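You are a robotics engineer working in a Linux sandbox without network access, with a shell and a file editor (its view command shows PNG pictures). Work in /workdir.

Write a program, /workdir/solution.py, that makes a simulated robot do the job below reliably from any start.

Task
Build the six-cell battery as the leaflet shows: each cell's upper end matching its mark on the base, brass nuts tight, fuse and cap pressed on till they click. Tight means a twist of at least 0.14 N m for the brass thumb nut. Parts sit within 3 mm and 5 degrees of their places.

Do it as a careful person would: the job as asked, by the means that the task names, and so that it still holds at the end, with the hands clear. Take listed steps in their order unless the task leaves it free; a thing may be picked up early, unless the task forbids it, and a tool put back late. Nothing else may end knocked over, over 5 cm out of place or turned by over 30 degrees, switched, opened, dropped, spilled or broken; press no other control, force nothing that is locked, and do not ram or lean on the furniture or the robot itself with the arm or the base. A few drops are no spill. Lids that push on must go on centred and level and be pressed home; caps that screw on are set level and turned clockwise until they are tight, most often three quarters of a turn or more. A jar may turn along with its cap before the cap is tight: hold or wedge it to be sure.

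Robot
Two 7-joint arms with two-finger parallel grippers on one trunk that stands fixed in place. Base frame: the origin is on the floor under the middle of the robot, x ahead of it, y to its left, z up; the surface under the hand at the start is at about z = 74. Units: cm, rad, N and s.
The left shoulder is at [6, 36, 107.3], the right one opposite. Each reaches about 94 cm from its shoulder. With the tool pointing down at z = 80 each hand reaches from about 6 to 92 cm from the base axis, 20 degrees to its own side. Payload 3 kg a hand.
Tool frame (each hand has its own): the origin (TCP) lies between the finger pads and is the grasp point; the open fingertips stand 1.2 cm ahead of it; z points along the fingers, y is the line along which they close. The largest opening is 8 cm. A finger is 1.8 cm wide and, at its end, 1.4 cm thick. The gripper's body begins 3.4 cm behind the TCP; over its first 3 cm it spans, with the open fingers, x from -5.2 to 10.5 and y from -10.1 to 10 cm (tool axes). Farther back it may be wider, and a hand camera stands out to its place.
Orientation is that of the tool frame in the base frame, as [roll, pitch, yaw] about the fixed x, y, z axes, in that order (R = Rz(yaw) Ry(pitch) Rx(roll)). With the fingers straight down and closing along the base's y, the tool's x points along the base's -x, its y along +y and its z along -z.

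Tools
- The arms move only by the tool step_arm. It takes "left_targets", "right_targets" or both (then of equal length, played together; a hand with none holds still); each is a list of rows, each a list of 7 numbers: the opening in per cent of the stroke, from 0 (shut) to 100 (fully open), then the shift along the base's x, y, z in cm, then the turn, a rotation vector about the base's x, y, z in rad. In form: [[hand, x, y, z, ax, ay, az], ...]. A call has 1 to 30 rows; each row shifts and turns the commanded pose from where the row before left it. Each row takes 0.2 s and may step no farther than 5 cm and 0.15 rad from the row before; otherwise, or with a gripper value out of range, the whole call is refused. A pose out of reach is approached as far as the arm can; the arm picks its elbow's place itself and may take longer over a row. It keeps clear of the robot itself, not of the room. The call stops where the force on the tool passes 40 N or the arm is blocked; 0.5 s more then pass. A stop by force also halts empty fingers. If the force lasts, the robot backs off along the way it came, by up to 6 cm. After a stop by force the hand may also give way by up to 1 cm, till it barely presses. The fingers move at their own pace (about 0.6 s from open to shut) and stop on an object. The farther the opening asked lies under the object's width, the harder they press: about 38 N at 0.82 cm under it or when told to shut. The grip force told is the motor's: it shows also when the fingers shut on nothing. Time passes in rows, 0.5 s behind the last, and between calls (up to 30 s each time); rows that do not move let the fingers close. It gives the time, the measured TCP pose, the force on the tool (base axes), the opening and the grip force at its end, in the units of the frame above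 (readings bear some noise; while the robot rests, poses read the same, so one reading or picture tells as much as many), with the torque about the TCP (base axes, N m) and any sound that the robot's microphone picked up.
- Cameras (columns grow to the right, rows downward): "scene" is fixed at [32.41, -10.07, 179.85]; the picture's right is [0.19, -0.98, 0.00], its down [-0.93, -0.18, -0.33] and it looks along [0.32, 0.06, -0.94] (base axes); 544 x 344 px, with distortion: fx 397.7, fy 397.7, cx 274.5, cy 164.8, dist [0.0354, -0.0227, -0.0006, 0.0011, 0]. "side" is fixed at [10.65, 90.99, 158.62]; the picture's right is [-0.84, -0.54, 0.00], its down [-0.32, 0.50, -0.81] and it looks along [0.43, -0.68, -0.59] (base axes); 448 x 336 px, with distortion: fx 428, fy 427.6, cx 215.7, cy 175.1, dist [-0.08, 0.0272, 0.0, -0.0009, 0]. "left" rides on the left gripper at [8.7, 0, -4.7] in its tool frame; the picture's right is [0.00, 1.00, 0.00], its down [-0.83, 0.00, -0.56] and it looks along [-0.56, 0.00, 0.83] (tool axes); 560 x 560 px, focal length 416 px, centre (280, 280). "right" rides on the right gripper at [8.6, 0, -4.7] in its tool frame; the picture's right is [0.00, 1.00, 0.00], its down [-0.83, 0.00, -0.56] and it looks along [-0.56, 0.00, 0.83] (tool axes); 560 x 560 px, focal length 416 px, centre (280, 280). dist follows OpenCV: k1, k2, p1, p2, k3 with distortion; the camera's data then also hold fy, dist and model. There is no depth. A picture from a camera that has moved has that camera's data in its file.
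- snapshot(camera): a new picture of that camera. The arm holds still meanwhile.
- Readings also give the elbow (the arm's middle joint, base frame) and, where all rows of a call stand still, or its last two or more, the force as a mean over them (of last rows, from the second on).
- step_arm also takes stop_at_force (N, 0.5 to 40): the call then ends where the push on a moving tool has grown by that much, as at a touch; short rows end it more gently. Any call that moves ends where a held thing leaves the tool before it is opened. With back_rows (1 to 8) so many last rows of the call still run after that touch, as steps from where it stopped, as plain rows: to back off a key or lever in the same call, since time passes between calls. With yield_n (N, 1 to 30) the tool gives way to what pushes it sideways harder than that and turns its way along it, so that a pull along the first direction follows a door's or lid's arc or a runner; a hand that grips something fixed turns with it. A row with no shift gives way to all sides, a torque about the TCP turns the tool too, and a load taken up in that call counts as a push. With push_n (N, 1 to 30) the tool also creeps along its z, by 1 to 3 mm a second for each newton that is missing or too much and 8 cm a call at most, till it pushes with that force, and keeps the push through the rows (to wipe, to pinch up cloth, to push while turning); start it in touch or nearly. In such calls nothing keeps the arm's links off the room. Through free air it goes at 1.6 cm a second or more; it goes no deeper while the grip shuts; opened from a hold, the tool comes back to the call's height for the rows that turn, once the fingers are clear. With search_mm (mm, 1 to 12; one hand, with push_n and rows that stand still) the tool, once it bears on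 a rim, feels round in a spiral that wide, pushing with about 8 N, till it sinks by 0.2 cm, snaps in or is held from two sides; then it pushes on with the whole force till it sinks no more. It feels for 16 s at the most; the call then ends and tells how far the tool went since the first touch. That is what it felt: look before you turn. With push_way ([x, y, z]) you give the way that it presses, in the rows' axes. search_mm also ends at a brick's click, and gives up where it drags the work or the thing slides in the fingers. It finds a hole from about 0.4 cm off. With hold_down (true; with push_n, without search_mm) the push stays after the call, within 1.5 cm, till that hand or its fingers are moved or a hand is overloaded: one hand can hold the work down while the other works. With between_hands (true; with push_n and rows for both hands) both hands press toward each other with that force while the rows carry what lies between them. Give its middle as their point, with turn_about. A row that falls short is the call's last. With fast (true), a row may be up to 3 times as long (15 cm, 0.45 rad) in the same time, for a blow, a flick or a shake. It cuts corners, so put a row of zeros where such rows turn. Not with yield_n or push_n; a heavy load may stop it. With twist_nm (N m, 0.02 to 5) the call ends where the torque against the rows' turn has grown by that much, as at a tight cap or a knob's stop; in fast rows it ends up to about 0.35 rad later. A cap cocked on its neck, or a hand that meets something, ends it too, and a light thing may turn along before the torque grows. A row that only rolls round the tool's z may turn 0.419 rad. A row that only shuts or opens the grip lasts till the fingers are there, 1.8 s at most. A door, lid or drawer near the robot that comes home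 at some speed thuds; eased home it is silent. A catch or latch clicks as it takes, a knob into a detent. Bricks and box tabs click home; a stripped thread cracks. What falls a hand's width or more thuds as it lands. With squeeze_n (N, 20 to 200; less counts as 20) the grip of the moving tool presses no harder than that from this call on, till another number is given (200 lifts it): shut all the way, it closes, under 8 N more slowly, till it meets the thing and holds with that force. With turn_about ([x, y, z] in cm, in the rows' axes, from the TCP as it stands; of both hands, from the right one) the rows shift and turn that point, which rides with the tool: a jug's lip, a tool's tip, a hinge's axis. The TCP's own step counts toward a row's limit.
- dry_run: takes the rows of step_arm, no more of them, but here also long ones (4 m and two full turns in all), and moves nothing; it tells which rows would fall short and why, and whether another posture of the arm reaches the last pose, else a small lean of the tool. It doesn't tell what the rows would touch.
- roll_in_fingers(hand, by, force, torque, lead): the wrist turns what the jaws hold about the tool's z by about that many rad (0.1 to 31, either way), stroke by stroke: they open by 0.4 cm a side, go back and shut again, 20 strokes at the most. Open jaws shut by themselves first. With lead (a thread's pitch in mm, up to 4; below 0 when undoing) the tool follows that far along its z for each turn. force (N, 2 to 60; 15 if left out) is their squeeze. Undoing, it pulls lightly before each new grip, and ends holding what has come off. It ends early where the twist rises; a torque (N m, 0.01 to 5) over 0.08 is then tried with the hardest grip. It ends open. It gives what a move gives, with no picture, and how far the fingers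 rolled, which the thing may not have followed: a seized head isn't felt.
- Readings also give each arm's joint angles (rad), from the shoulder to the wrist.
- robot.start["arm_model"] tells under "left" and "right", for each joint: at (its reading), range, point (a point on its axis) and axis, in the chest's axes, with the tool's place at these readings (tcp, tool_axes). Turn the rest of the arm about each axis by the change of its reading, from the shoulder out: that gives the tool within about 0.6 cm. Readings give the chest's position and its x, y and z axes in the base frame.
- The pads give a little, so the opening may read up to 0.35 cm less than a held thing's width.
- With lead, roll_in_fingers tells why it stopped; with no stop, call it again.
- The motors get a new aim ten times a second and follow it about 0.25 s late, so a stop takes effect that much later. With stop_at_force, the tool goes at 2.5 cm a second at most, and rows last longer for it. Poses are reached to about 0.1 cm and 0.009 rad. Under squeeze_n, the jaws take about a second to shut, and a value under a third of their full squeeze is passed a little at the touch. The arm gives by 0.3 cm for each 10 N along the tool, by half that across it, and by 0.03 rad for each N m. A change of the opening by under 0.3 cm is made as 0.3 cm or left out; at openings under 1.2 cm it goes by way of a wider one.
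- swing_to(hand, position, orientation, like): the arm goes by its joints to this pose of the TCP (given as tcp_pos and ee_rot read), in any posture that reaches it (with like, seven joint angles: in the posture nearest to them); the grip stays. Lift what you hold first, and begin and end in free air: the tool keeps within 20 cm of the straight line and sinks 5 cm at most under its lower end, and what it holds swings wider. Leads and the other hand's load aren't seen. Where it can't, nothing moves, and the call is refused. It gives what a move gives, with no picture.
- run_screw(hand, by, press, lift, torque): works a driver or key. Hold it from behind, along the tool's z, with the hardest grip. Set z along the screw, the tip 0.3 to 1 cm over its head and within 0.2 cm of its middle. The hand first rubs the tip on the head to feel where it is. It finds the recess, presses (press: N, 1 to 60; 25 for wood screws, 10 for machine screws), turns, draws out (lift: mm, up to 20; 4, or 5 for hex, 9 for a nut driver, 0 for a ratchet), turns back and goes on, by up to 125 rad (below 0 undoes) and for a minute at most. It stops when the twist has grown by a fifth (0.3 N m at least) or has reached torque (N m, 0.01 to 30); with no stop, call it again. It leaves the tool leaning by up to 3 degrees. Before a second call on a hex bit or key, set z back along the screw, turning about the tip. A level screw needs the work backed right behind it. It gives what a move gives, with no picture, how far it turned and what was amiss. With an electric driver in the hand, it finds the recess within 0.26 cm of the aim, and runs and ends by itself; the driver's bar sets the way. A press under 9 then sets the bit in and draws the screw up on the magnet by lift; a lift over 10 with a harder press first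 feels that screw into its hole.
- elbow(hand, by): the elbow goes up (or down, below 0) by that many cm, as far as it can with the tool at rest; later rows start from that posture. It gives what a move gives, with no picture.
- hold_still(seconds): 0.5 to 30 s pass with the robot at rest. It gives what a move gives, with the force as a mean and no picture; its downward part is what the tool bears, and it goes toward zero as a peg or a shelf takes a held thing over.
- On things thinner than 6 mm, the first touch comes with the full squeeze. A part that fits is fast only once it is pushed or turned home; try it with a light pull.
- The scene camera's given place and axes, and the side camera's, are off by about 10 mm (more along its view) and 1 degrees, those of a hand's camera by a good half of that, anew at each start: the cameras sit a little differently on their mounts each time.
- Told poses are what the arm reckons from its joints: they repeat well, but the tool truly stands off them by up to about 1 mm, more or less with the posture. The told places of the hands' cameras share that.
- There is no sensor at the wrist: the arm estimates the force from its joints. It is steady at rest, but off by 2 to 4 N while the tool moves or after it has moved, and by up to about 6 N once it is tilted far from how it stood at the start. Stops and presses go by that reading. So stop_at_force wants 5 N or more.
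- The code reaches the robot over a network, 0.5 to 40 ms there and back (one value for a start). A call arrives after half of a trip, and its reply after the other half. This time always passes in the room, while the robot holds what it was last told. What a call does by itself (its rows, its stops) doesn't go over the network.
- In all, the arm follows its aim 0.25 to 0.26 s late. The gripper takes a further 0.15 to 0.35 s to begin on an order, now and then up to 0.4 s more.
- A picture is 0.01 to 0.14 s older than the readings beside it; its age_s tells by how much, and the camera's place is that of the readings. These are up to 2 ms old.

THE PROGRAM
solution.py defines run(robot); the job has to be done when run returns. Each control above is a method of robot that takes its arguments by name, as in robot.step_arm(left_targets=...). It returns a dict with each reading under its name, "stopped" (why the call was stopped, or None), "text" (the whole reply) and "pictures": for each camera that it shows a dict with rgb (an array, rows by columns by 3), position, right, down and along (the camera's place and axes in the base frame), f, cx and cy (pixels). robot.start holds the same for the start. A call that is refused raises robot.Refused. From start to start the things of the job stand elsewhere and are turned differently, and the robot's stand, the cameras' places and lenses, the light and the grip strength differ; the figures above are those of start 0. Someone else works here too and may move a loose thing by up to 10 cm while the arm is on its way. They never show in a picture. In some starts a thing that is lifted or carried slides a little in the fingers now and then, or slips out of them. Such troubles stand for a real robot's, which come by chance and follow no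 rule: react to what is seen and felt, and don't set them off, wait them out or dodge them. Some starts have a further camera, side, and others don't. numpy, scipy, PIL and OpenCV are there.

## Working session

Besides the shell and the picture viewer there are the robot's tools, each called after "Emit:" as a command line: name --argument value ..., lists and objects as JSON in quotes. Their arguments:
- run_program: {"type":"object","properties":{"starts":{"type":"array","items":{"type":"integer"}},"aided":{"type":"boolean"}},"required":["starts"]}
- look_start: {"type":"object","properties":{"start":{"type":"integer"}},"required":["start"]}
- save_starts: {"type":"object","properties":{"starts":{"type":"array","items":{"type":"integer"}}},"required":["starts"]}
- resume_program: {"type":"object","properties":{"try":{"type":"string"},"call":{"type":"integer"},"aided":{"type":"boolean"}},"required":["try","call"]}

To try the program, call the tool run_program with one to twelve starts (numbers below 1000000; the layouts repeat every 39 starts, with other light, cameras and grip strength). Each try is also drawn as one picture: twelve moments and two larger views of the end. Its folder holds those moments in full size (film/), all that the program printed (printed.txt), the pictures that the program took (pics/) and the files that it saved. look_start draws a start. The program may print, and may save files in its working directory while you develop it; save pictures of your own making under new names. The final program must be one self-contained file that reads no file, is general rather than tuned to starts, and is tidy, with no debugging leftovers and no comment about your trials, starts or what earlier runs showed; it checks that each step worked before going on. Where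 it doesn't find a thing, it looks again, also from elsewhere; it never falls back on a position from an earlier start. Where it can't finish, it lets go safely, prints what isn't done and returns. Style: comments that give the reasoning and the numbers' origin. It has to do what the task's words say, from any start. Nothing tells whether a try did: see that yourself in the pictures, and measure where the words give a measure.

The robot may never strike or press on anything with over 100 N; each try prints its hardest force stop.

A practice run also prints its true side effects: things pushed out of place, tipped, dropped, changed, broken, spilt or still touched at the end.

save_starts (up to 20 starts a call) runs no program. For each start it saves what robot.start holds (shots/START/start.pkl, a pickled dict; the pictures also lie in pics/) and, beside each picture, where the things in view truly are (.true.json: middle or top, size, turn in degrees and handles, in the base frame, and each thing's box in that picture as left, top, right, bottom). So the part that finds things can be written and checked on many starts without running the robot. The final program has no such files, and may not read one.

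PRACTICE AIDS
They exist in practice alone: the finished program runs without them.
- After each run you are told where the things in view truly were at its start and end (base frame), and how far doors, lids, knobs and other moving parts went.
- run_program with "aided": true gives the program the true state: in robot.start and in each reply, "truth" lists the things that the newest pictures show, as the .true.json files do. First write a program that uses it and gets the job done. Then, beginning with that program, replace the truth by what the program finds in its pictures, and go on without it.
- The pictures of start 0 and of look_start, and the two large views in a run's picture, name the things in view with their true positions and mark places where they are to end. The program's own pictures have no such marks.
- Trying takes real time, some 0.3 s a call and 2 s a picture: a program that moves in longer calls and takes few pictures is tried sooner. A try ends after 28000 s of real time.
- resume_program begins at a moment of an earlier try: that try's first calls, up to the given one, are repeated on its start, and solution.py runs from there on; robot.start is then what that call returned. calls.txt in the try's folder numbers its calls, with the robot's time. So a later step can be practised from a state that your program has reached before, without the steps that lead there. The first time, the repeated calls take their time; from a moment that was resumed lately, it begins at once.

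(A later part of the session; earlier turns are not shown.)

```bash
cd /workdir && cat src/g_plan.py
```

```text
# ---------------------------------------------------------------------------
# Planning: how to take a part, and how to hold the tool where it goes
# ---------------------------------------------------------------------------

# Ways to hold each kind: the point between the pads, the tool's yaw, the width there, the
# least height of the fingertips over the part's underside, and a cost.
def strip_holds(width, thickness):
    # Held 4 cm toward the camera, a strip has its near post under the camera's strut,
    # where the hand is highest, so it can be guided far down the posts.
    return [((x * np.cos(yaw), 0, thickness / 2), yaw + np.pi, width, thickness / 2 - 0.2, 0.1 * abs(x - 4))
            for x in (4, 3, 5.5, 7, 1.5, 0, -2, -4, -6.5) for yaw in (0, np.pi)]


ALL_ROUND = np.arange(24) * 15 * DEG
HOLDS = {
    BASE: [((x, 0, 8.5), yaw, 0.5, 7.8, 0) for x in (-POST_X, POST_X) for yaw in (np.pi / 2, -np.pi / 2)],
    LINK: strip_holds(2.8, 0.6), BLACK: strip_holds(2.8, 1.2), GREY: strip_holds(2.8, 1.2),
    COVER: strip_holds(3.2, 1.0),
    # The board is too thin for its edges; it is held by its fuse block, or else by its socket.
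    # By their ends, these can be taken even if the board has rolled over far.
    BOARD: [((x, 0, 1.0), k * np.pi / 2, widths[k % 2], 0.5, cost + (0.3 * (x * (1 - k) > 0), 2)[k % 2])
            for x, widths, cost in ((FUSE_X, (1.4, 3.6), 0), (SOCKET_X, (0.84, 1.6), 1.5)) for k in range(4)],
    # Held this high, a cell stands in its hole before the hand comes down to the posts.
    **{kind: [((0, 0, 6.1), yaw, 2.1, 5.2, 0) for yaw in ALL_ROUND] for kind in CELLS},
    NUT: [((0, 0, 0.75), yaw, 1.95, 0.18, 0) for yaw in ALL_ROUND],
    CAP: [((0, 0, 1.0), k * np.pi / 2, (1.35, 2.15)[k % 2], 0.5, (0.3, 0)[k % 2]) for k in range(4)],
    FUSE: [*[((0, -0.35, 0.45), yaw, 2.85, 0.08, 0) for yaw in (np.pi / 2, -np.pi / 2)],
           *[((0, 0, 0.45), yaw, 3.2, 0.1, 0.5) for yaw in (0, np.pi)]],
}
# Leans about the line of closing. Over the table the camera comes down at 25 degrees one way,
# the box on the hand's back at 45 the other way.
PITCHES = np.array([0, 8, -8, 15, -15, 23, -23, 31, -31, 39, -39, 48, -48]) * DEG
# Turns (about the tool's x and z) off a square grip; the jaws bring the part round as they shut.
SKEWS = np.array([(0, 0), (9, 0), (-9, 0), (17, 0), (-17, 0), (26, 0), (-26, 0), (0, 22), (0, -22),
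                  (12, 22), (12, -22), (-12, 22), (-12, -22)]) * DEG


def toppled_holds(kind, lie):
    """Holds for a toppled part, in its rest frame: across it, best at its top end, or from top to bottom.

    The latter may be off its middle, for what has rolled up against something."""
    length, width, height = np.ptp(apply(lie, kind.corners), axis=0)
    floor = max(height / 2 - 0.8, 0.1)
    places = ((2.5, 0), (0, 1), (-2.5, 1.2)) if kind in CELLS else ((0, 0),)
    return [*[((x, 0, height / 2), yaw, width, floor, cost) for x, cost in places for yaw in (0, np.pi)],
            *[((0, y, height / 2), yaw, length, floor, (kind in CELLS) + 2 * abs(y))
              for y in (0, 0.4 * width, -0.4 * width) for yaw in (np.pi / 2, -np.pi / 2)]]


class Grasp:
    """One way to take a part: the tool's pose, and the part's pose in the shut jaws."""

    def __init__(self, part, hold, pitch, skew):
        point, yaw, self.width, floor, cost = hold
        self.part, self.square = part, not skew.any()
        lie = part.kind.lie(part.pose)
        # The lower corner of a fingertip, 0.9 from its middle, just keeps its height.
        ahead = TIP - (point[2] - floor - 0.9 * abs(np.sin(pitch))) / np.cos(pitch)
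        centred = inverse(lie) @ pose(point, tool_axes(yaw, lean_toward(yaw, pitch)))
        self.opening = min(self.width + 1.2 + 1.5 * abs(skew[1]), STROKE)
        tool = part.pose @ centred @ pose(axes=turn((skew[0], 0, skew[1]))) @ pose((0, 0, -ahead))
        # A finger that dips beside the part has to stay over what the part rests on.
        rests_on = max(apply(part.pose, part.kind.corners)[:, 2].min(), TABLE - 0.1) + 0.05
        lowest = apply(tool, finger_points(self.opening))[:, 2].min()
        shallow = max(rests_on - lowest, 0) / max(-tool[2, 2], 0.3)
        self.tool = tool @ pose((0, 0, -shallow))
        self.held = inverse(centred @ pose((0, 0, -ahead - shallow)))
        self.bite, self.tips = point[2] * 2 - floor - shallow, apply(self.tool, [(0, y, TIP) for y in (-2, 2)])
        self.cost = cost + 2 * lean_of(tool) + 4 * np.abs(skew).sum() + 2 * shallow
        if toppled(lie):
            # What counts more is the tool's lean after a quarter turn toward upright; 75 degrees is too much.
            self.cost += 6 * min(lean_of(centred) - tilt_of(lie) + np.pi / 2, 75 * DEG) - 1.5 * lean_of(tool) - 5


def grasps(part, skewed):
    """Square grasps, or skewed ones, that leave the pads at least 3 mm of the part."""
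    kind = BASE if part.kind in BUILT else part.kind
    if kind in (BASE, *CELLS) and skewed:
        return []
    skews = SKEWS[1:None if kind in (CAP, FUSE) else 7] if skewed else SKEWS[:1]
    holds = toppled_holds(kind, kind.lie(part.pose)) if toppled(part.pose) else HOLDS[kind]
    found = [Grasp(part, hold, pitch, skew) for hold in holds for skew in skews
             for pitch in PITCHES[:1 if kind is BASE else None]]
    return [grasp for grasp in found if grasp.bite > 0.3]


def crowding(relief, tool, opening):
    """A cost for how near the hand comes to things; None if it would touch a known one."""
    hand, fingers = apply(tool, HAND), apply(tool, finger_points(opening))
    if headroom(relief.narrow, hand) < 0.3 or headroom(relief.narrow, fingers) < -0.15:
        return None
    room = headroom(relief.wide, hand)
    return (0.5 * np.clip(1.2 - room, 0, 1) + 4 * (room < 0.3) + 0.3 * (headroom(relief.wide, fingers) < -0.15)
            + 1.5 * np.clip(0.5 - headroom(relief.clutter, hand), 0, 2.5)
            + 1.5 * np.clip(-0.2 - headroom(relief.clutter, fingers), 0, 1.5))


def strain(arm, tool):
    """A cost for how near a pose is to the ends of the arm's reach and of its wrist's turn."""
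    cramped = max(33 - distance(tool[:2, 3], arm.shoulder[:2]), 0)
    return 0.1 * (max(4 - arm.reach_left(tool), 0) + cramped) + 0.15 * (arm.wrist_turn(tool) / np.pi * 2) ** 2


class Step:
    """A part's place on the battery; heights are its underside's, over the base's underside.

    It meets the battery at mouth, is on its way in once it is bite lower, and ends at seat.
    force is what that may take."""

    def __init__(self, kind, x, mouth, bite, seat, force):
        self.kind, self.x, self.mouth, self.bite, self.seat, self.force = kind, x, mouth, bite, seat, force
        self.upright = FUSE_UP if kind is FUSE else np.eye(4)
        shape = [Prism('purple', 2.85, 0.84, 0, 1.95, 0.05)] if kind is FUSE else kind.shape
        self.shape = [prism.moved(x, seat) for prism in shape]

    def place(self, battery, z, spin=0.0):
        """The part's pose at a height. It stays level: a fitted lean is mostly the fit's error."""
        return level(apply(battery, (self.x, 0, z)), yaw_of(battery) + spin) @ self.upright

    def feet(self, where):
        """The points of the part's underside that have to be right: its holes, or its middle."""
        return apply(where @ inverse(self.upright), np.outer((-1, 1), EX) * (POST_X if self.kind.long else 0.3))

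    def spins(self, arm, battery, held):
        """The turns about the upright at which the part may go on."""
        if self.kind in (BOARD, COVER):
            return [0.0]
        tool = self.place(battery, self.mouth) @ inverse(held)
        if self.kind is NUT:
            # As far anticlockwise as the wrist goes, ready for the first stroke.
            return [150 * DEG - arm.wrist_turn(tool)]
        # The fingers that hold a cell have to stand across the row.
        spin = yaw_of(battery) + np.pi / 2 - np.arctan2(tool[1, 1], tool[0, 1]) if self.kind in CELLS else 0.0
        return [spin, spin + np.pi]


# The leaflet's order. The base's marks read + - + - + - along x, and the board's socket and
# the cover's small window go to the + end. Seats follow from the parts' thicknesses.
MARKS = (PLUS, MINUS) * 3
STEPS = [Step(LINK, 0, POST_TOP, 0.6, 1.0, 7), Step(BLACK, 0, POST_TOP, 0.6, 1.6, 7),
         *[Step(kind, x, 2.8, 0.6, 1.6, 12) for kind, x in zip(MARKS, CELL_X)],
         Step(GREY, 0, POST_TOP, 0.6, 7.6, 8), Step(BOARD, 0, POST_TOP, 0.6, 8.8, 7),
         Step(COVER, 0, POST_TOP, 0.6, 9.0, 7),
         *[Step(NUT, x, POST_TOP, 0.15, NUT_SEAT, 12) for x in (POST_X, -POST_X)],
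         Step(FUSE, FUSE_X, 11.7, 0.6, 10.5, 14), Step(CAP, SOCKET_X, 10.8, 0.2, 10.1, 10)]
# The battery after so many steps.
BUILT = [BASE]
for next_step in STEPS:
    # From above, it is the cover that gives the battery away, once that is on.
    BUILT.append(Kind('base', BUILT[-1].shape + next_step.shape, 1, floor=0.25,
                      sign=len(BUILT[-1].shape) if next_step.kind is COVER else BUILT[-1].sign))


def puts(arm, held, step, battery, relief):
    """(cost, spin, height of release) for all clear ways to put a held part on, cheapest first."""
    found = []
    for spin in step.spins(arm, battery, held):
        tool = step.place(battery, step.seat, spin) @ inverse(held)
        # A nut is turned by the wrist, so it needs upright fingers; a fuse lay flat, so it can't have them.
        if abs(tool[2, 1]) > 0.12 or lean_of(tool) > {NUT: 4, FUSE: 72}.get(step.kind, 25) * DEG:
            continue
        # Only with the camera on top are the fuse's blades and its slots both seen edge on.
        if step.kind is FUSE and tool[2, 0] < 0:
            continue
        # The two lowest strips may be let go early: the posts guide them the rest of the way.
        early = max(0.3 - headroom(relief.wide, apply(tool, HAND)), 0)
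        ends = [tool, step.place(battery, step.mouth + 2, spin) @ inverse(held)]
        if early > (5 if step.kind in (LINK, BLACK) else 0):
            continue
        # The cap's catch begins 2.5 mm over its seat; a click from there would lock it that high.
        early += 0.25 * (step.kind is CAP)
        if all(map(arm.might_reach, ends)) and arm.wrist_clear(relief, tool):
            lean = 0 if step.kind is FUSE else lean_of(tool)
            found.append((0.4 * early + lean + strain(arm, tool), spin, step.seat + early))
    return sorted(found)


def restings(kind, held, opening):
    """(lie, tool pose in the rest frame) for the ways to set a held part down, most upright first.

    The tool leans about its line of closing as far as the table lets it. What is then less than
    30 degrees short of a side falls onto that side; a tall cell has to stand straight."""
    found = {}
    for pitch in np.arange(-70, 71) * DEG:
        tool = pose(axes=tool_axes(0, lean_toward(0, pitch)))
        low = apply(tool, np.vstack([apply(held, kind.corners), finger_points(opening)]))[:, 2].min()
        tool = shifted(tool, -low * EZ)
        flat = kind.flat(tool @ held, 0)
        askew, rank = tilt_of(kind.rest_frame(tool @ held)), round(tilt_of(flat) / np.pi * 2)
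        if apply(tool, HAND)[:, 2].min() > 0.4 and askew < (6 if kind in CELLS else 30) * DEG:
            option = askew + 0.01 * abs(pitch), kind.lie(flat), inverse(kind.rest_frame(flat)) @ tool
            found[rank] = min(found.get(rank, option), option, key=lambda option: option[0])
    return [found[rank][1:] for rank in sorted(found) if rank == 0 or not kind.long and rank == 1]


class Bench:
    """What is known to lie where, and the choices that follow from it."""

    # Setting a part down and taking it again is worth about this much in the costs above.
    DETOUR = 2.0

    def __init__(self, arms):
        self.arms, self.room, self.battery, self.loose = arms, None, None, []
        # The fingertips' places in grasps that came to nothing, and finds that a close look disproved.
        self.blocked, self.decoys = [], []

    def setback(self, grasp, why):
        """Note a grasp that came to nothing, so that another is preferred next time. Gives the trouble."""
        self.blocked += list(grasp.tips)
        return Trouble(why)

    def relief(self, without=None):
        return Relief(self.room, [part for part in (self.battery, *self.loose) if part is not without])

    def hiding(self, part):
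        return hiding([other for other in (self.battery, *self.loose) if other is not part], part.middle)

    def picks(self, part, relief, skewed):
        """(cost, arm, grasp) for all clear ways to take a part, cheapest first."""
        found = []
        for grasp in grasps(part, skewed):
            able = [arm for arm in self.arms if arm.might_reach(grasp.tool)]
            # The last 3 cm go along the fingers, so that stretch is checked at both ends.
            if able and crowding(relief, grasp.tool @ pose((0, 0, -3)), grasp.opening) is not None:
                cost = crowding(relief, grasp.tool, grasp.opening)
                if cost is not None:
                    cost += sum(np.linalg.norm(grasp.tips - place, axis=1).min() < 1.2 for place in self.blocked)
                    sight = np.linspace(part.middle + EZ, apply(grasp.tool, CAMERA[:3, 3] - 5 * EZ), 20)
                    cost += 1.5 * (headroom(relief.narrow, sight) < 0)
                    found += [(grasp.cost + cost + strain(arm, grasp.tool), arm, grasp) for arm in able]
        return sorted(found, key=lambda pick: pick[0])

    def any_pick(self, part, relief):
        """The cheapest way to take a part that the robot's dry run allows, or None."""
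        found = self.picks(part, relief, False)
        if not found or found[0][0] > 1.5:
            found = sorted(found + self.picks(part, relief, True), key=lambda pick: pick[0])
        return next((pick for pick in found[:12] if pick[1].reaches(pick[2].tool)), None)

    def direct_pick(self, part, step, without, tries=8):
        """The same, among the ways that let the part go straight on to its place."""
        relief, ways = self.relief(without), []
        for cost, arm, grasp in self.picks(part, relief, False):
            for more, spin, height in puts(arm, grasp.held, step, self.battery.pose, relief):
                goal = step.place(self.battery.pose, height, spin) @ inverse(grasp.held)
                ways.append((cost + more, arm, grasp, goal))
        return next((way[:3] for way in sorted(ways, key=lambda way: way[0])[:tries]
                     if way[1].reaches(way[2].tool, shifted(way[3], 5 * EZ), way[3])), None)

    def next_pick(self, step, parts):
        """The best way to take one of the parts, or else to take something that is in its way."""
        options = [self.direct_pick(part, step, part) for part in parts if step]
        options = [option for option in options if option]
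        if min([option[0] for option in options], default=9) > self.DETOUR:
            others = filter(None, [self.any_pick(part, self.relief(part)) for part in parts])
            options += [(cost + self.DETOUR, arm, grasp) for cost, arm, grasp in others]
        if min([option[0] for option in options], default=9) > 2 * self.DETOUR:
            options += [option for part in parts for option in self.clearing_picks(part)]
        return min(options, key=lambda option: option[0], default=None)

    def clearing_picks(self, part):
        """Ways to take a neighbour that keeps the hand from a part."""
        near = {other: Relief(self.room, [other]) for other in self.loose
                if other is not part and other.gap(part.middle) < 18}
        fixed = Relief(self.room, [self.battery] * (part is not self.battery))
        ways = []
        for cost, _, grasp in [*self.picks(part, fixed, False)[:60], *self.picks(part, fixed, True)[:60]]:
            blockers = [other for other, relief in near.items() if crowding(relief, grasp.tool, grasp.opening) is None]
            if blockers:
                ways.append((cost + 1.5 * self.DETOUR * len(blockers), blockers))
        tried = []
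        for cost, blockers in sorted(ways, key=lambda way: way[0]):
            for other in blockers:
                if other not in tried:
                    tried.append(other)
                    pick = self.any_pick(other, self.relief(other))
                    if pick:
                        return [(cost + pick[0], *pick[1:])]
        return []

    def best_put(self, arm, step):
        """(spin, height of release) for the part in the hand, or None if it can't go on as it is held."""
        for _, spin, height in puts(arm, arm.held, step, self.battery.pose, self.relief(arm.load)):
            goal = step.place(self.battery.pose, height, spin) @ inverse(arm.held)
            if arm.reaches(shifted(goal, 5 * EZ), goal):
                return spin, height
        return None

    def best_spot(self, arm, part, lie, resting, opening, first_cost, judge):
        """(cost, tool pose) for setting a part down on the bare table, or None.

        first_cost rates a spot quickly; judge, which is slow, rates the part lying there."""
        relief = self.relief(part)
        taken = cv2.dilate(((relief.narrow > 0) | ~self.room.bare).astype(np.uint8), disc(1.5))
        footprint = apply(lie, part.kind.surface[::len(part.kind.surface) // 150])
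        options = []
        for x, y in itertools.product(np.arange(40, 74, 2.0), np.arange(-30, 27, 2.0)):
            here = []
            for yaw in yaw_of(part.pose) + np.arange(12) * 30 * DEG:
                spot = level((x, y, TABLE), yaw)
                tool = spot @ resting
                if not taken[map_cells(apply(spot, footprint))].any() and arm.might_reach(tool):
                    cost = crowding(relief, tool, opening)
                    if cost is not None and arm.wrist_clear(relief, tool):
                        lying = Part(part.kind, spot @ lie)
                        here.append((cost + strain(arm, tool) + first_cost(lying), tool, lying))
            options += sorted(here, key=lambda option: option[0])[:None if part.kind.alike or toppled(lie) else 1]
        best = np.inf, None
        for cost, tool, lying in sorted(options, key=lambda option: option[0])[:60]:
            # Good enough is good enough: each judgement takes a few dry runs.
            if cost + 1.0 > best[0]:
                break
            cost += judge(lying)
            if cost < best[0] and arm.reaches(shifted(tool, 8 * EZ), tool):
                best = cost, tool
        return None if best[1] is None else best

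    def staging_spot(self, arm, step):
        """Where to set the part in the hand down: ready for this step, or else out of the way."""
        part = arm.load
        others = [cKDTree(other.points[::20, :2]) for other in (self.battery, *self.loose) if other is not part]
        finished = Relief(self.room, [Part(BUILT[-1], self.battery.pose), *[p for p in self.loose if p is not part]])
        wanted = step and part.kind is step.kind

        def first_cost(lying):
            # The hand is 20 cm wide, so parts within half of that hinder each other, tall ones most.
            gaps = np.array([tree.query(lying.middle[:2])[0] for tree in others])
            tall = part.kind in CELLS and not wanted
            return (0.02 * distance(lying.middle[:2], (56, 0)) + 0.15 * max(11 - gaps[0], 0)
                    + (0.2 if tall else 0.02) * np.maximum(12 - gaps, 0).sum())

        def judge(lying):
            ready = wanted and not toppled(lying.pose)
            pick = self.direct_pick(lying, step, part, 2) if ready else self.any_pick(lying, finished)
            return pick[0] if pick else 20

        opening = min(arm.width + 1.2, STROKE)
        return next(filter(None, (self.best_spot(arm, part, *way, opening, first_cost, judge)
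                                  for way in restings(part.kind, arm.held, opening))), None)

    def awkwardness(self, base):
        """A quick cost for building where a base stands: too far, too near, or hemming parts in."""
        posts = apply(base.pose, [(x, 0, 0) for x in (-POST_X, POST_X)])
        far = max(distance(post[:2], arm.shoulder[:2]) for post in posts for arm in self.arms)
        ring = (posts[:, None] + 13 * np.array([EX, -EX, EY, -EY])).reshape(-1, 3)
        gaps = [np.linalg.norm(np.maximum(np.abs(apply(inverse(base.pose), part.middle)[:2]) - (9, 0), 0))
                for part in self.loose]
        # Upright fingers reach 80 cm from a shoulder; 4 are kept in hand.
        return (0.6 * max(far - 76, 0) + 0.5 * max(38 - posts[:, 0].min(), 0)
                + 0.5 * max(self.room.leaflets[map_cells(ring)].max() - 6, 0)
                + 0.3 * np.maximum(8 - np.array(gaps), 0).sum())

    def dead_ends(self, base):
        """A slow cost for what could not be done at all with the base standing there."""
        relief, fuse = Relief(self.room, [Part(BUILT[-1], base.pose)]), STEPS[-2]
        held = Grasp(Part(FUSE, pose(TABLE * EZ)), HOLDS[FUSE][0], 23 * DEG, np.zeros(2)).held
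        fuse_fits = any(arm.reaches(fuse.place(base.pose, height, spin) @ inverse(held)) for arm in self.arms
                        for _, spin, height in puts(arm, held, fuse, base.pose, relief))
        relief = Relief(self.room, [base])
        stuck = [part for part in self.loose if base.gap(part.middle) < 12
                 and not any(self.picks(part, relief, skewed) for skewed in (False, True))]
        return 10 * (len(stuck) + (not fuse_fits))

    def better_site(self):
        """(arm, grasp, tool pose) for moving the base to a handier place, or None if it may stay."""
        base = self.battery
        staying = self.awkwardness(base) + self.dead_ends(base)
        if staying < 1.5 * self.DETOUR:
            return None

        def first_cost(other):
            move = difference(base.pose, other.pose)
            return self.awkwardness(other) + 0.06 * np.linalg.norm(move[:2]) + 0.5 * abs(move[5])

        options = []
        for cost, arm, grasp in self.picks(base, self.relief(base), False)[:3]:
            spot = arm.reaches(grasp.tool) and self.best_spot(
                arm, base, np.eye(4), inverse(grasp.held), grasp.opening, first_cost, self.dead_ends)
            if spot and cost + spot[0] + 0.5 * self.DETOUR < staying:
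                options.append((cost + spot[0], arm, grasp, spot[1]))
        return min(options, key=lambda option: option[0])[1:] if options else None

    def hemmed_in(self):
        """The loose parts that would be a good deal harder to take once the battery is built."""
        def cost(part, battery):
            return min([pick[0] for pick in self.picks(part, Relief(self.room, [battery]), False)], default=9)

        built = Part(BUILT[-1], self.battery.pose)
        return [part for part in self.loose if part.kind not in (LINK, BLACK) and self.battery.gap(part.middle) < 12
                and cost(part, built) > cost(part, self.battery) + (0.3 if part.kind is NUT else 1.2)]
```

```bash
cd /workdir && cat src/c_parts.py src/d_find.py
```

```text
# ---------------------------------------------------------------------------
# The kit, as measured in close-up pictures. In each part's frame z is up from its
# underside, and x runs along the battery.
# ---------------------------------------------------------------------------

TABLE = 74.0


class Kind:
    """A kind of part: its prisms, the main body first.

    alike: how many turns about its z look the same (0 if it is round).
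    sign: the prism that gives it away from above.
    floor: the least score that counts as a find; a clear view scores twice that."""

    def __init__(self, name, shape, alike, sign=0, floor=0.36):
        self.name, self.shape, self.alike, self.sign, self.floor = name, shape, alike, sign, floor
        self.faces = [prism.faces(0.25) for prism in shape]
        self.surface = np.vstack(self.faces)[:, :3]
        self.middle = np.r_[shape[0].corners.mean(0), (shape[0].low + shape[0].high) / 2]
        self.corners = self.surface[ConvexHull(self.surface).vertices]
        self.long = np.ptp(self.surface[:, 0]) > 10

    def lie(self, where):
        """The part's pose in the frame of the side that it rests on: its own frame if it is upright.

        Otherwise that frame's origin is under its middle, and its top points along x, or down."""
        up = where[2, :3]
        if not toppled(where):
            return np.eye(4)
        side = unit(up * (1, 1, 0))
        if self.alike:
            side = np.sign(side) * np.eye(3)[np.abs(side).argmax()]
        axes = turn(np.pi * EX) if up[2] < -0.7 else np.array([EZ, np.cross(side, EZ), side])
        return pose(-np.r_[axes[:2] @ self.middle, (self.corners @ axes[2]).min()], axes)

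    def rest_frame(self, where):
        return where @ inverse(self.lie(where))

    def flat(self, where, height=None):
        """The nearest pose that rests flat on a side: at a height, or with the middle where it is."""
        lie = self.lie(where)
        frame = level(apply(where, self.middle), yaw_of(self.rest_frame(where))) @ pose(-apply(lie, self.middle))
        return (frame if height is None else at_height(frame, height)) @ lie

    def over_table(self, where):
        return shifted(where, max(TABLE - apply(where, self.corners)[:, 2].min(), 0) * EZ)

    def lies(self):
        """The ways to rest: upright, on a side, upside down. The fuse looks the same on both faces."""
        turns = [0 * EX, np.pi / 2 * EY, *[np.pi / 2 * EX] * bool(self.alike), *[np.pi * EX] * (self is not FUSE)]
        return [self.lie(pose(axes=turn(rotvec))) for rotvec in turns]

    def turned(self, where, rotvec):
        """The pose turned about the part's middle, in the axes of its rest frame."""
        return where @ pose(self.middle, turn(rotvec @ self.lie(where)[:3, :3])) @ pose(-self.middle)


def toppled(where):
    return where[2, 2] < 0.7


POST_X, POST_TOP, NUT_SEAT = 8.2, 10.8, 10.0
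CELL_X = np.arange(6) * 2.4 - 6
MARK_Y = -2.0
SOCKET_X, FUSE_X = -4.0, 3.2
POST_HOLES = [circle(0.56, (x, 0)) for x in (-POST_X, POST_X)]
POSTS = [rod('metal', 0.5, 1.0, POST_TOP - 0.1, (x, 0)) for x in (-POST_X, POST_X)]


def cell(name, bottom, top):
    return Kind(name, [rod('green', 2.1, 1.1, 5.9), rod(bottom, 2.1, 0.08, 1.1), rod(top, 2.1, 5.9, 6.9),
                       rod(top, 1.9, 6.95, 7.0, rims=[circle(0.96)])], 0, sign=2, floor=0.24)


BASE = Kind('base', [Prism('orange', 19.2, 5.2, 0.2, 1.0, 0.6,
                           rims=[outline(1.8, 0.9, 0, (x, MARK_Y)) for x in CELL_X]), *POSTS], 1)
LINK = Kind('link strip', [Prism('blue', 18, 2.8, 0, 0.6, 0.3, rims=[
    *POST_HOLES, *[outline(3.8, 1.2, 0.45, (x, 0)) for x in (-4.8, 0, 4.8)]])], 2)
BLACK = Kind('black holder', [Prism('black', 18, 2.8, 0, 1.2, 0.3, rims=[
    *POST_HOLES, *[circle(2.17, (x, 0)) for x in CELL_X]])], 2)
GREY = Kind('grey holder', [Prism('grey', 18, 2.8, 0, 1.2, 0.3, rims=[
    *POST_HOLES, *[circle(1.58, (x, 0)) for x in CELL_X]])], 2)
BOARD = Kind('contact board', [
    Prism('green', 18, 2.8, 0, 0.2, 0.3, rims=[*POST_HOLES, *[outline(0.84, 1.4, 0, (x, 0)) for x in (-6.4, 6.4)]]),
    Prism('brass', 1.6, 0.84, 0.2, 2.0, 0.05, (SOCKET_X, 0), spacing=0.15),
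    Prism('black', 3.6, 1.4, 0.2, 1.7, 0.1, (FUSE_X, 0))], 1, floor=0.3)
COVER = Kind('cover', [Prism('orange', 18.4, 3.2, 0, 1.0, 0.5, rims=[
    *POST_HOLES, outline(1.72, 0.95, 0, (SOCKET_X, 0)), outline(3.76, 1.52, 0, (FUSE_X, 0))])], 1)
# Cells are named for the end that is up: red is plus, black is minus.
PLUS, MINUS = cell('plus cell', 'black', 'red'), cell('minus cell', 'red', 'black')
NUT = Kind('nut', [rod('brass', 1.98, 0.38, 1.12, spacing=0.15),
                   rod('brass', 1.3, 0, 0.38, spacing=0.15, under=[circle(0.61)]),
                   rod('brass', 1.88, 1.14, 1.2, rims=[circle(0.61)], spacing=0.1)], 0)
CAP = Kind('cap', [Prism('red', 2.15, 1.35, 0.03, 1.56, 0.17, spacing=0.12, under=[outline(1.7, 0.92, spacing=0.12)])],
           2, floor=0.42)
# The fuse is described lying flat, with its blades along +y; FUSE_UP stands it on its body's foot.
FUSE = Kind('fuse', [Prism('purple', 2.85, 1.95, 0.03, 0.87, 0.05, (0, -0.6), spacing=0.15),
                     *[Prism('metal', 0.8, 1.2, 0.39, 0.51, 0, (x, 1.0), spacing=0.15) for x in (-0.8, 0.8)]], 1)
FUSE_UP = pose(axes=turn(-np.pi / 2 * EX)) @ pose((0, -0.4, -0.45))
CELLS, SMALL = (PLUS, MINUS), (NUT, CAP, FUSE)
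# Tall parts come first: knowing them tells which views of the others are hidden.
KIT = (*CELLS, LINK, BLACK, GREY, BOARD, COVER, *SMALL)


class Part:
    def __init__(self, kind, where):
        self.kind, self.pose = kind, where
        # Whether it has been measured from close by, and found to lie flat.
        self.inspected, self.square = False, False

    @property
    def middle(self):
        return apply(self.pose, self.kind.middle)

    @property
    def points(self):
        return apply(self.pose, self.kind.surface)

    def solids(self, margin=0.1):
        shape = [rod(None, 2.1, 0, 7)] if self.kind in CELLS else self.kind.shape
        return [prism.solid(self.pose, margin) for prism in shape]

    def gap(self, points):
        """The least distance from this part's surface to any of the points."""
        return np.min(cKDTree(self.points).query(points)[0])
# ---------------------------------------------------------------------------
# Finding the parts
# ---------------------------------------------------------------------------

# Maps of the bench: rows run along x, columns along y.
MAP_CORNER, MAP_STEP, MAP_SIZE = np.array([24.0, -63.0]), 0.3, (290, 440)
MAP_XY = MAP_CORNER + MAP_STEP * np.moveaxis(np.indices(MAP_SIZE), 0, -1)
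# Parts lie on the table, on 0.6 cm boards, or (strips) on the tray's 1.4 cm rails.
SHELVES = (0, 0.6, 1.4)


def on_plane(view, image, corner, down, rows):
    """A view's image as it would lie on a plane: rows along down, columns along y."""
    camera = np.array([[view.f, 0, view.centre[0]], [0, view.f, view.centre[1]], [0, 0, 1]])
    plane = np.column_stack([MAP_STEP * EY, MAP_STEP * down, corner - view.pose[:3, 3]])
    return cv2.warpPerspective(image, camera @ view.pose[:3, :3].T @ plane, (MAP_SIZE[1], rows),
                               flags=cv2.INTER_LINEAR | cv2.WARP_INVERSE_MAP)


def past_hand(view):
    """An image that is 1 where the view looks past the fingers and what they hold."""
    pixels = np.stack(np.meshgrid(*[np.linspace(3, n - 4, 70) for n in view.size]), -1)
    free = view.sees(view.pose[:3, 3] + 30 * view.ray(pixels)).astype(np.float32)
    return cv2.resize(cv2.erode(free, np.ones((3, 3))), tuple(view.size))


def paint_maps(views, paint, heights):
    """For each height over the table, the share of the views that see the paint at each place."""
    sums = np.zeros((len(heights), *MAP_SIZE, 2), np.float32)
    for view in views:
        free = past_hand(view)
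        image = np.dstack([likeness(view.rgb / view.camera.white, paint) * free, free])
        sums += [on_plane(view, image, np.r_[MAP_CORNER, TABLE + height], EX, MAP_SIZE[0]) for height in heights]
    return sums[..., 0] / np.maximum(sums[..., 1], 2)


def proposals(kind, views, count, lie=np.eye(4)):
    """The poses, likeliest first, where the part's sign fills its patch and ends round it."""
    sign = 0 if toppled(lie) else kind.sign
    points = apply(lie, kind.faces[sign][:, :3])
    length, width, height = np.ptp(points, axis=0)
    shelves = SHELVES[:3 if kind.long else 2]
    # The sides show the same paint, so the patch is fullest a little under the top.
    images = paint_maps(views, kind.shape[sign].paint, np.add(shelves, points[:, 2].max() - 0.3 * height))
    half = int(length / 2 / MAP_STEP) + 5
    x, y = np.mgrid[-half:half + 1, -half:half + 1] * MAP_STEP
    best, found = np.zeros(MAP_SIZE, np.float32), np.zeros((*MAP_SIZE, 2))
    for yaw in np.arange(0, np.pi, 1.3 / length) if kind.alike or toppled(lie) else [0]:
        along, across = x * np.cos(yaw) + y * np.sin(yaw), y * np.cos(yaw) - x * np.sin(yaw)
        outside = np.maximum(np.abs(along) - length / 2, np.abs(across) - width / 2)
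        patch, ring = outside < 0, (outside > 0.4) & (outside < 1.2)
        kernel = patch / patch.sum() - ring / ring.sum()
        if kind is GREY:
            # Furniture may be the same grey, but has no row of holes.
            holes = np.hypot(along[..., None] - CELL_X, across[..., None]).min(-1) < 0.7
            kernel += 0.7 * (patch / patch.sum() - holes / holes.sum())
        for shelf, image in zip(shelves, images):
            score = cv2.filter2D(image, -1, kernel)
            found[score > best] = shelf, yaw
            best = np.maximum(best, score)
    floor = max(0.08, 0.3 * best.max())
    while count and best.max() > floor:
        peak = np.unravel_index(best.argmax(), MAP_SIZE)
        shelf, yaw = found[peak]
        yield level((*MAP_XY[peak], TABLE + shelf), yaw) @ pose(-apply(lie, kind.middle) * (1, 1, 0)) @ lie, best[peak]
        cv2.circle(best, (int(peak[1]), int(peak[0])), int((1.3 + length / 4) / MAP_STEP), 0, -1)
        count -= 1


def painted_share(kind, views, where, hidden_by=()):
    """How much of the part's surface shows its own paint, if the part is there."""
    shares = [np.zeros(1)]
    solids = [prism.solid(where, -0.04) for prism in kind.shape]
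    for k, faces in enumerate(kind.faces):
        faces = faces[::len(kind.surface) // 400 + 1]
        points, normals = apply(where, faces[:, :3]), faces[:, 3:] @ where[:3, :3].T
        for view in views:
            seen = points[np.sum(unit(view.pose[:3, 3] - points) * normals, axis=1) > 0.3]
            seen = seen[view.sees(seen, [*solids[:k], *solids[k + 1:], *hidden_by])]
            if len(seen):
                shares.append(likeness(view.colours(view.project(seen)[None]), kind.shape[k].paint)[0])
    return float(np.concatenate(shares).mean())


# Scores of confirm: bare table gets under 0.15, a part that is plainly in view over 0.6.
PRESENT, PLAIN = 0.22, 0.6


def confirm(kind, views, guess, spread, reaches, hidden_by=(), frame=None, shape=None):
    """Fit a part that is known to be near the guess: its pose, and a score from 0 to 1.

    From close by, glare may cover a whole face, so the paint only makes half of the score."""
    where, share = fit(shape or kind.shape, views, guess, spread, reaches, hidden_by, frame)
    return where, share * (1 + painted_share(kind, views, where, hidden_by)) / 2


def best_views(kind, views, where, hidden_by=(), count=5):
    """The views that show a part largest and whole."""
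    points = apply(where, kind.surface[::len(kind.surface) // 30])
    merit = [view.sees(points, hidden_by).mean() ** 2 / distance(view.pose[:3, 3], where[:3, 3]) for view in views]
    return [views[k] for k in np.argsort(merit)[::-1][:count] if merit[k] > 0.2 * max(merit)]


def starting_poses(kind, guess):
    """Where to start a fit: flat, as guessed, a shelf higher or lower, turned, or leaning on some edge."""
    flat = kind.flat(guess)
    guesses = [guess] if tilt_of(kind.rest_frame(guess)) < 0.02 else [guess, flat][::1 if kind.long else -1]
    guesses += [shifted(flat, EZ * z) for z in (-0.6, 0.6) if kind.rest_frame(flat)[2, 3] + z > TABLE - 0.4]
    if kind in (LINK, BLACK, GREY, BOARD, COVER):
        guesses += [kind.turned(flat, EX * roll) for roll in (0.3, -0.3, 0.6, -0.6)]
    if kind in CELLS and toppled(guess):
        guesses += [flat @ pose(EZ * z) for z in (-0.8, 0.8)]
    if kind in (CAP, FUSE) or kind is NUT and toppled(guess):
        guesses += [kind.turned(flat, EZ * yaw) for yaw in (0.8, -0.8, 1.6)]
    if kind in SMALL:
        guesses += [kind.turned(flat, turn(EZ * bearing) @ EX * 0.5) for bearing in np.arange(6) * np.pi / 3]
    return guesses


def match(kind, views, guess, reach, hidden_by=(), thorough=True):
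    """The part's pose within reach cm of a guess, and a score from 0 to 1 for edges and paint.

    Edges that run side by side are easily taken for each other, so the lean stays fixed
    while the search is wide, and a thorough search starts from several guesses."""
    views = best_views(kind, views, guess, hidden_by)
    best = guess, 0.0
    if not views:
        return best
    sideways = abs(guess[2, 2]) < 0.7
    spin = 0.3 if kind.alike or sideways else 0.001
    tip = 0.1 if kind in KIT and (kind not in CELLS or sideways) else 0.003
    for start in starting_poses(kind, guess)[:None if thorough else 1]:
        rough = fit(kind.shape, views, start, [reach] * 3 + [1e-4, 2 * tip if kind.long else 1e-4, spin],
                    reach * np.array([1, 0.6, 0.35]), hidden_by, kind.rest_frame(start))[0]
        for flip in (0, np.pi)[:1 + (kind.alike == 1 or sideways)]:
            where = kind.turned(rough, flip * EZ)
            where, share = fit(kind.shape, views, where, [0.2, 0.2, 0.2, tip, tip, spin], (0.15, 0.07), hidden_by,
                               kind.rest_frame(where))
            # Lying flat is by far the commonest, so a lean has to earn its place.
            score = share * painted_share(kind, views, where, hidden_by) * (1 - 0.2 * tilt_of(kind.rest_frame(where)))
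            if kind in (NUT, CAP):
                # Their hollow undersides add edges that have to be found, and are the proof of a lie.
                score *= 1 + 0.12 * np.mean([unit(where[:3, 3] - view.pose[:3, 3]) @ where[:3, 2] > 0.25 for view in views])
            best = max(best, (where, score), key=lambda result: result[1])
        if best[1] > 2 * kind.floor and not sideways:
            break
    return best


def likeliest_lie(kind, views, where, hidden_by):
    """The pose of a small part, which from afar looks much the same on any of its sides."""
    frame = kind.rest_frame(kind.flat(where))
    frame[:2, 3] = apply(where, kind.middle)[:2]
    found = [match(kind, views, frame @ pose(-apply(lie, kind.middle) * (1, 1, 0)) @ lie, 0.4, hidden_by)
             for lie in kind.lies()]
    log('LIES', [(round(tilt_of(w) / DEG), round(s, 2)) for w, s in found])  #DBG

    def merit(where, score):
        # With its foot hidden, a wrong lie fits as well as the right one, but sunk into the table.
        sunk = distance(kind.over_table(where)[:3, 3], where[:3, 3])
        return score * (1 - 0.05 * toppled(where)) * (1 - np.clip(sunk - 0.1, 0, 0.5))

    return max(found, key=lambda result: merit(*result))[0]


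def hiding(parts, place):
    """The solids of the tall parts that may stand between a camera and a place."""
    return [solid for part in parts
            if part.points[:, 2].max() > TABLE + 5 and 1.5 < distance(part.middle[:2], place[:2]) < 18
            for solid in part.solids()]


def search(kind, views, count, known, last_seen=(), lie=np.eye(4)):
    """Up to count parts of a kind that lie in that way and are not among the known ones."""
    if count < 1:
        return []
    guesses = []
    for guess, contrast in [*[(where, 1.0) for where in last_seen], *proposals(kind, views, count + 8, lie)]:
        middle = apply(guess, kind.middle)
        if all(part.gap(middle) > 1.1 for part in known):
            hidden_by = hiding(known, middle)
            share = painted_share(kind, best_views(kind, views, guess, hidden_by), guess, hidden_by)
            if share > 0.15:
                guesses.append((share * contrast, guess, hidden_by))
    guesses = sorted(guesses, key=lambda guess: -guess[0])[:count + 2]
    found = []
    for thorough in (False, True)[bool(toppled(lie)):]:
        for k, (_, guess, hidden_by) in enumerate(guesses):
            clear = [j for j, (_, score) in enumerate(found) if score > 2 * kind.floor]
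            if len(clear) < count and k not in clear:
                found[k:k + 1] = [match(kind, views, guess, 1.0 if kind.long else 0.5, hidden_by, thorough)]
    parts = []
    for where, score in sorted(found, key=lambda result: -result[1]):
        part = Part(kind, kind.over_table(where))
        part.score = score  #DBG
        if score > kind.floor and all(other.gap(part.middle) > 1.1 for other in parts):
            parts.append(part)
    return parts[:count]
```

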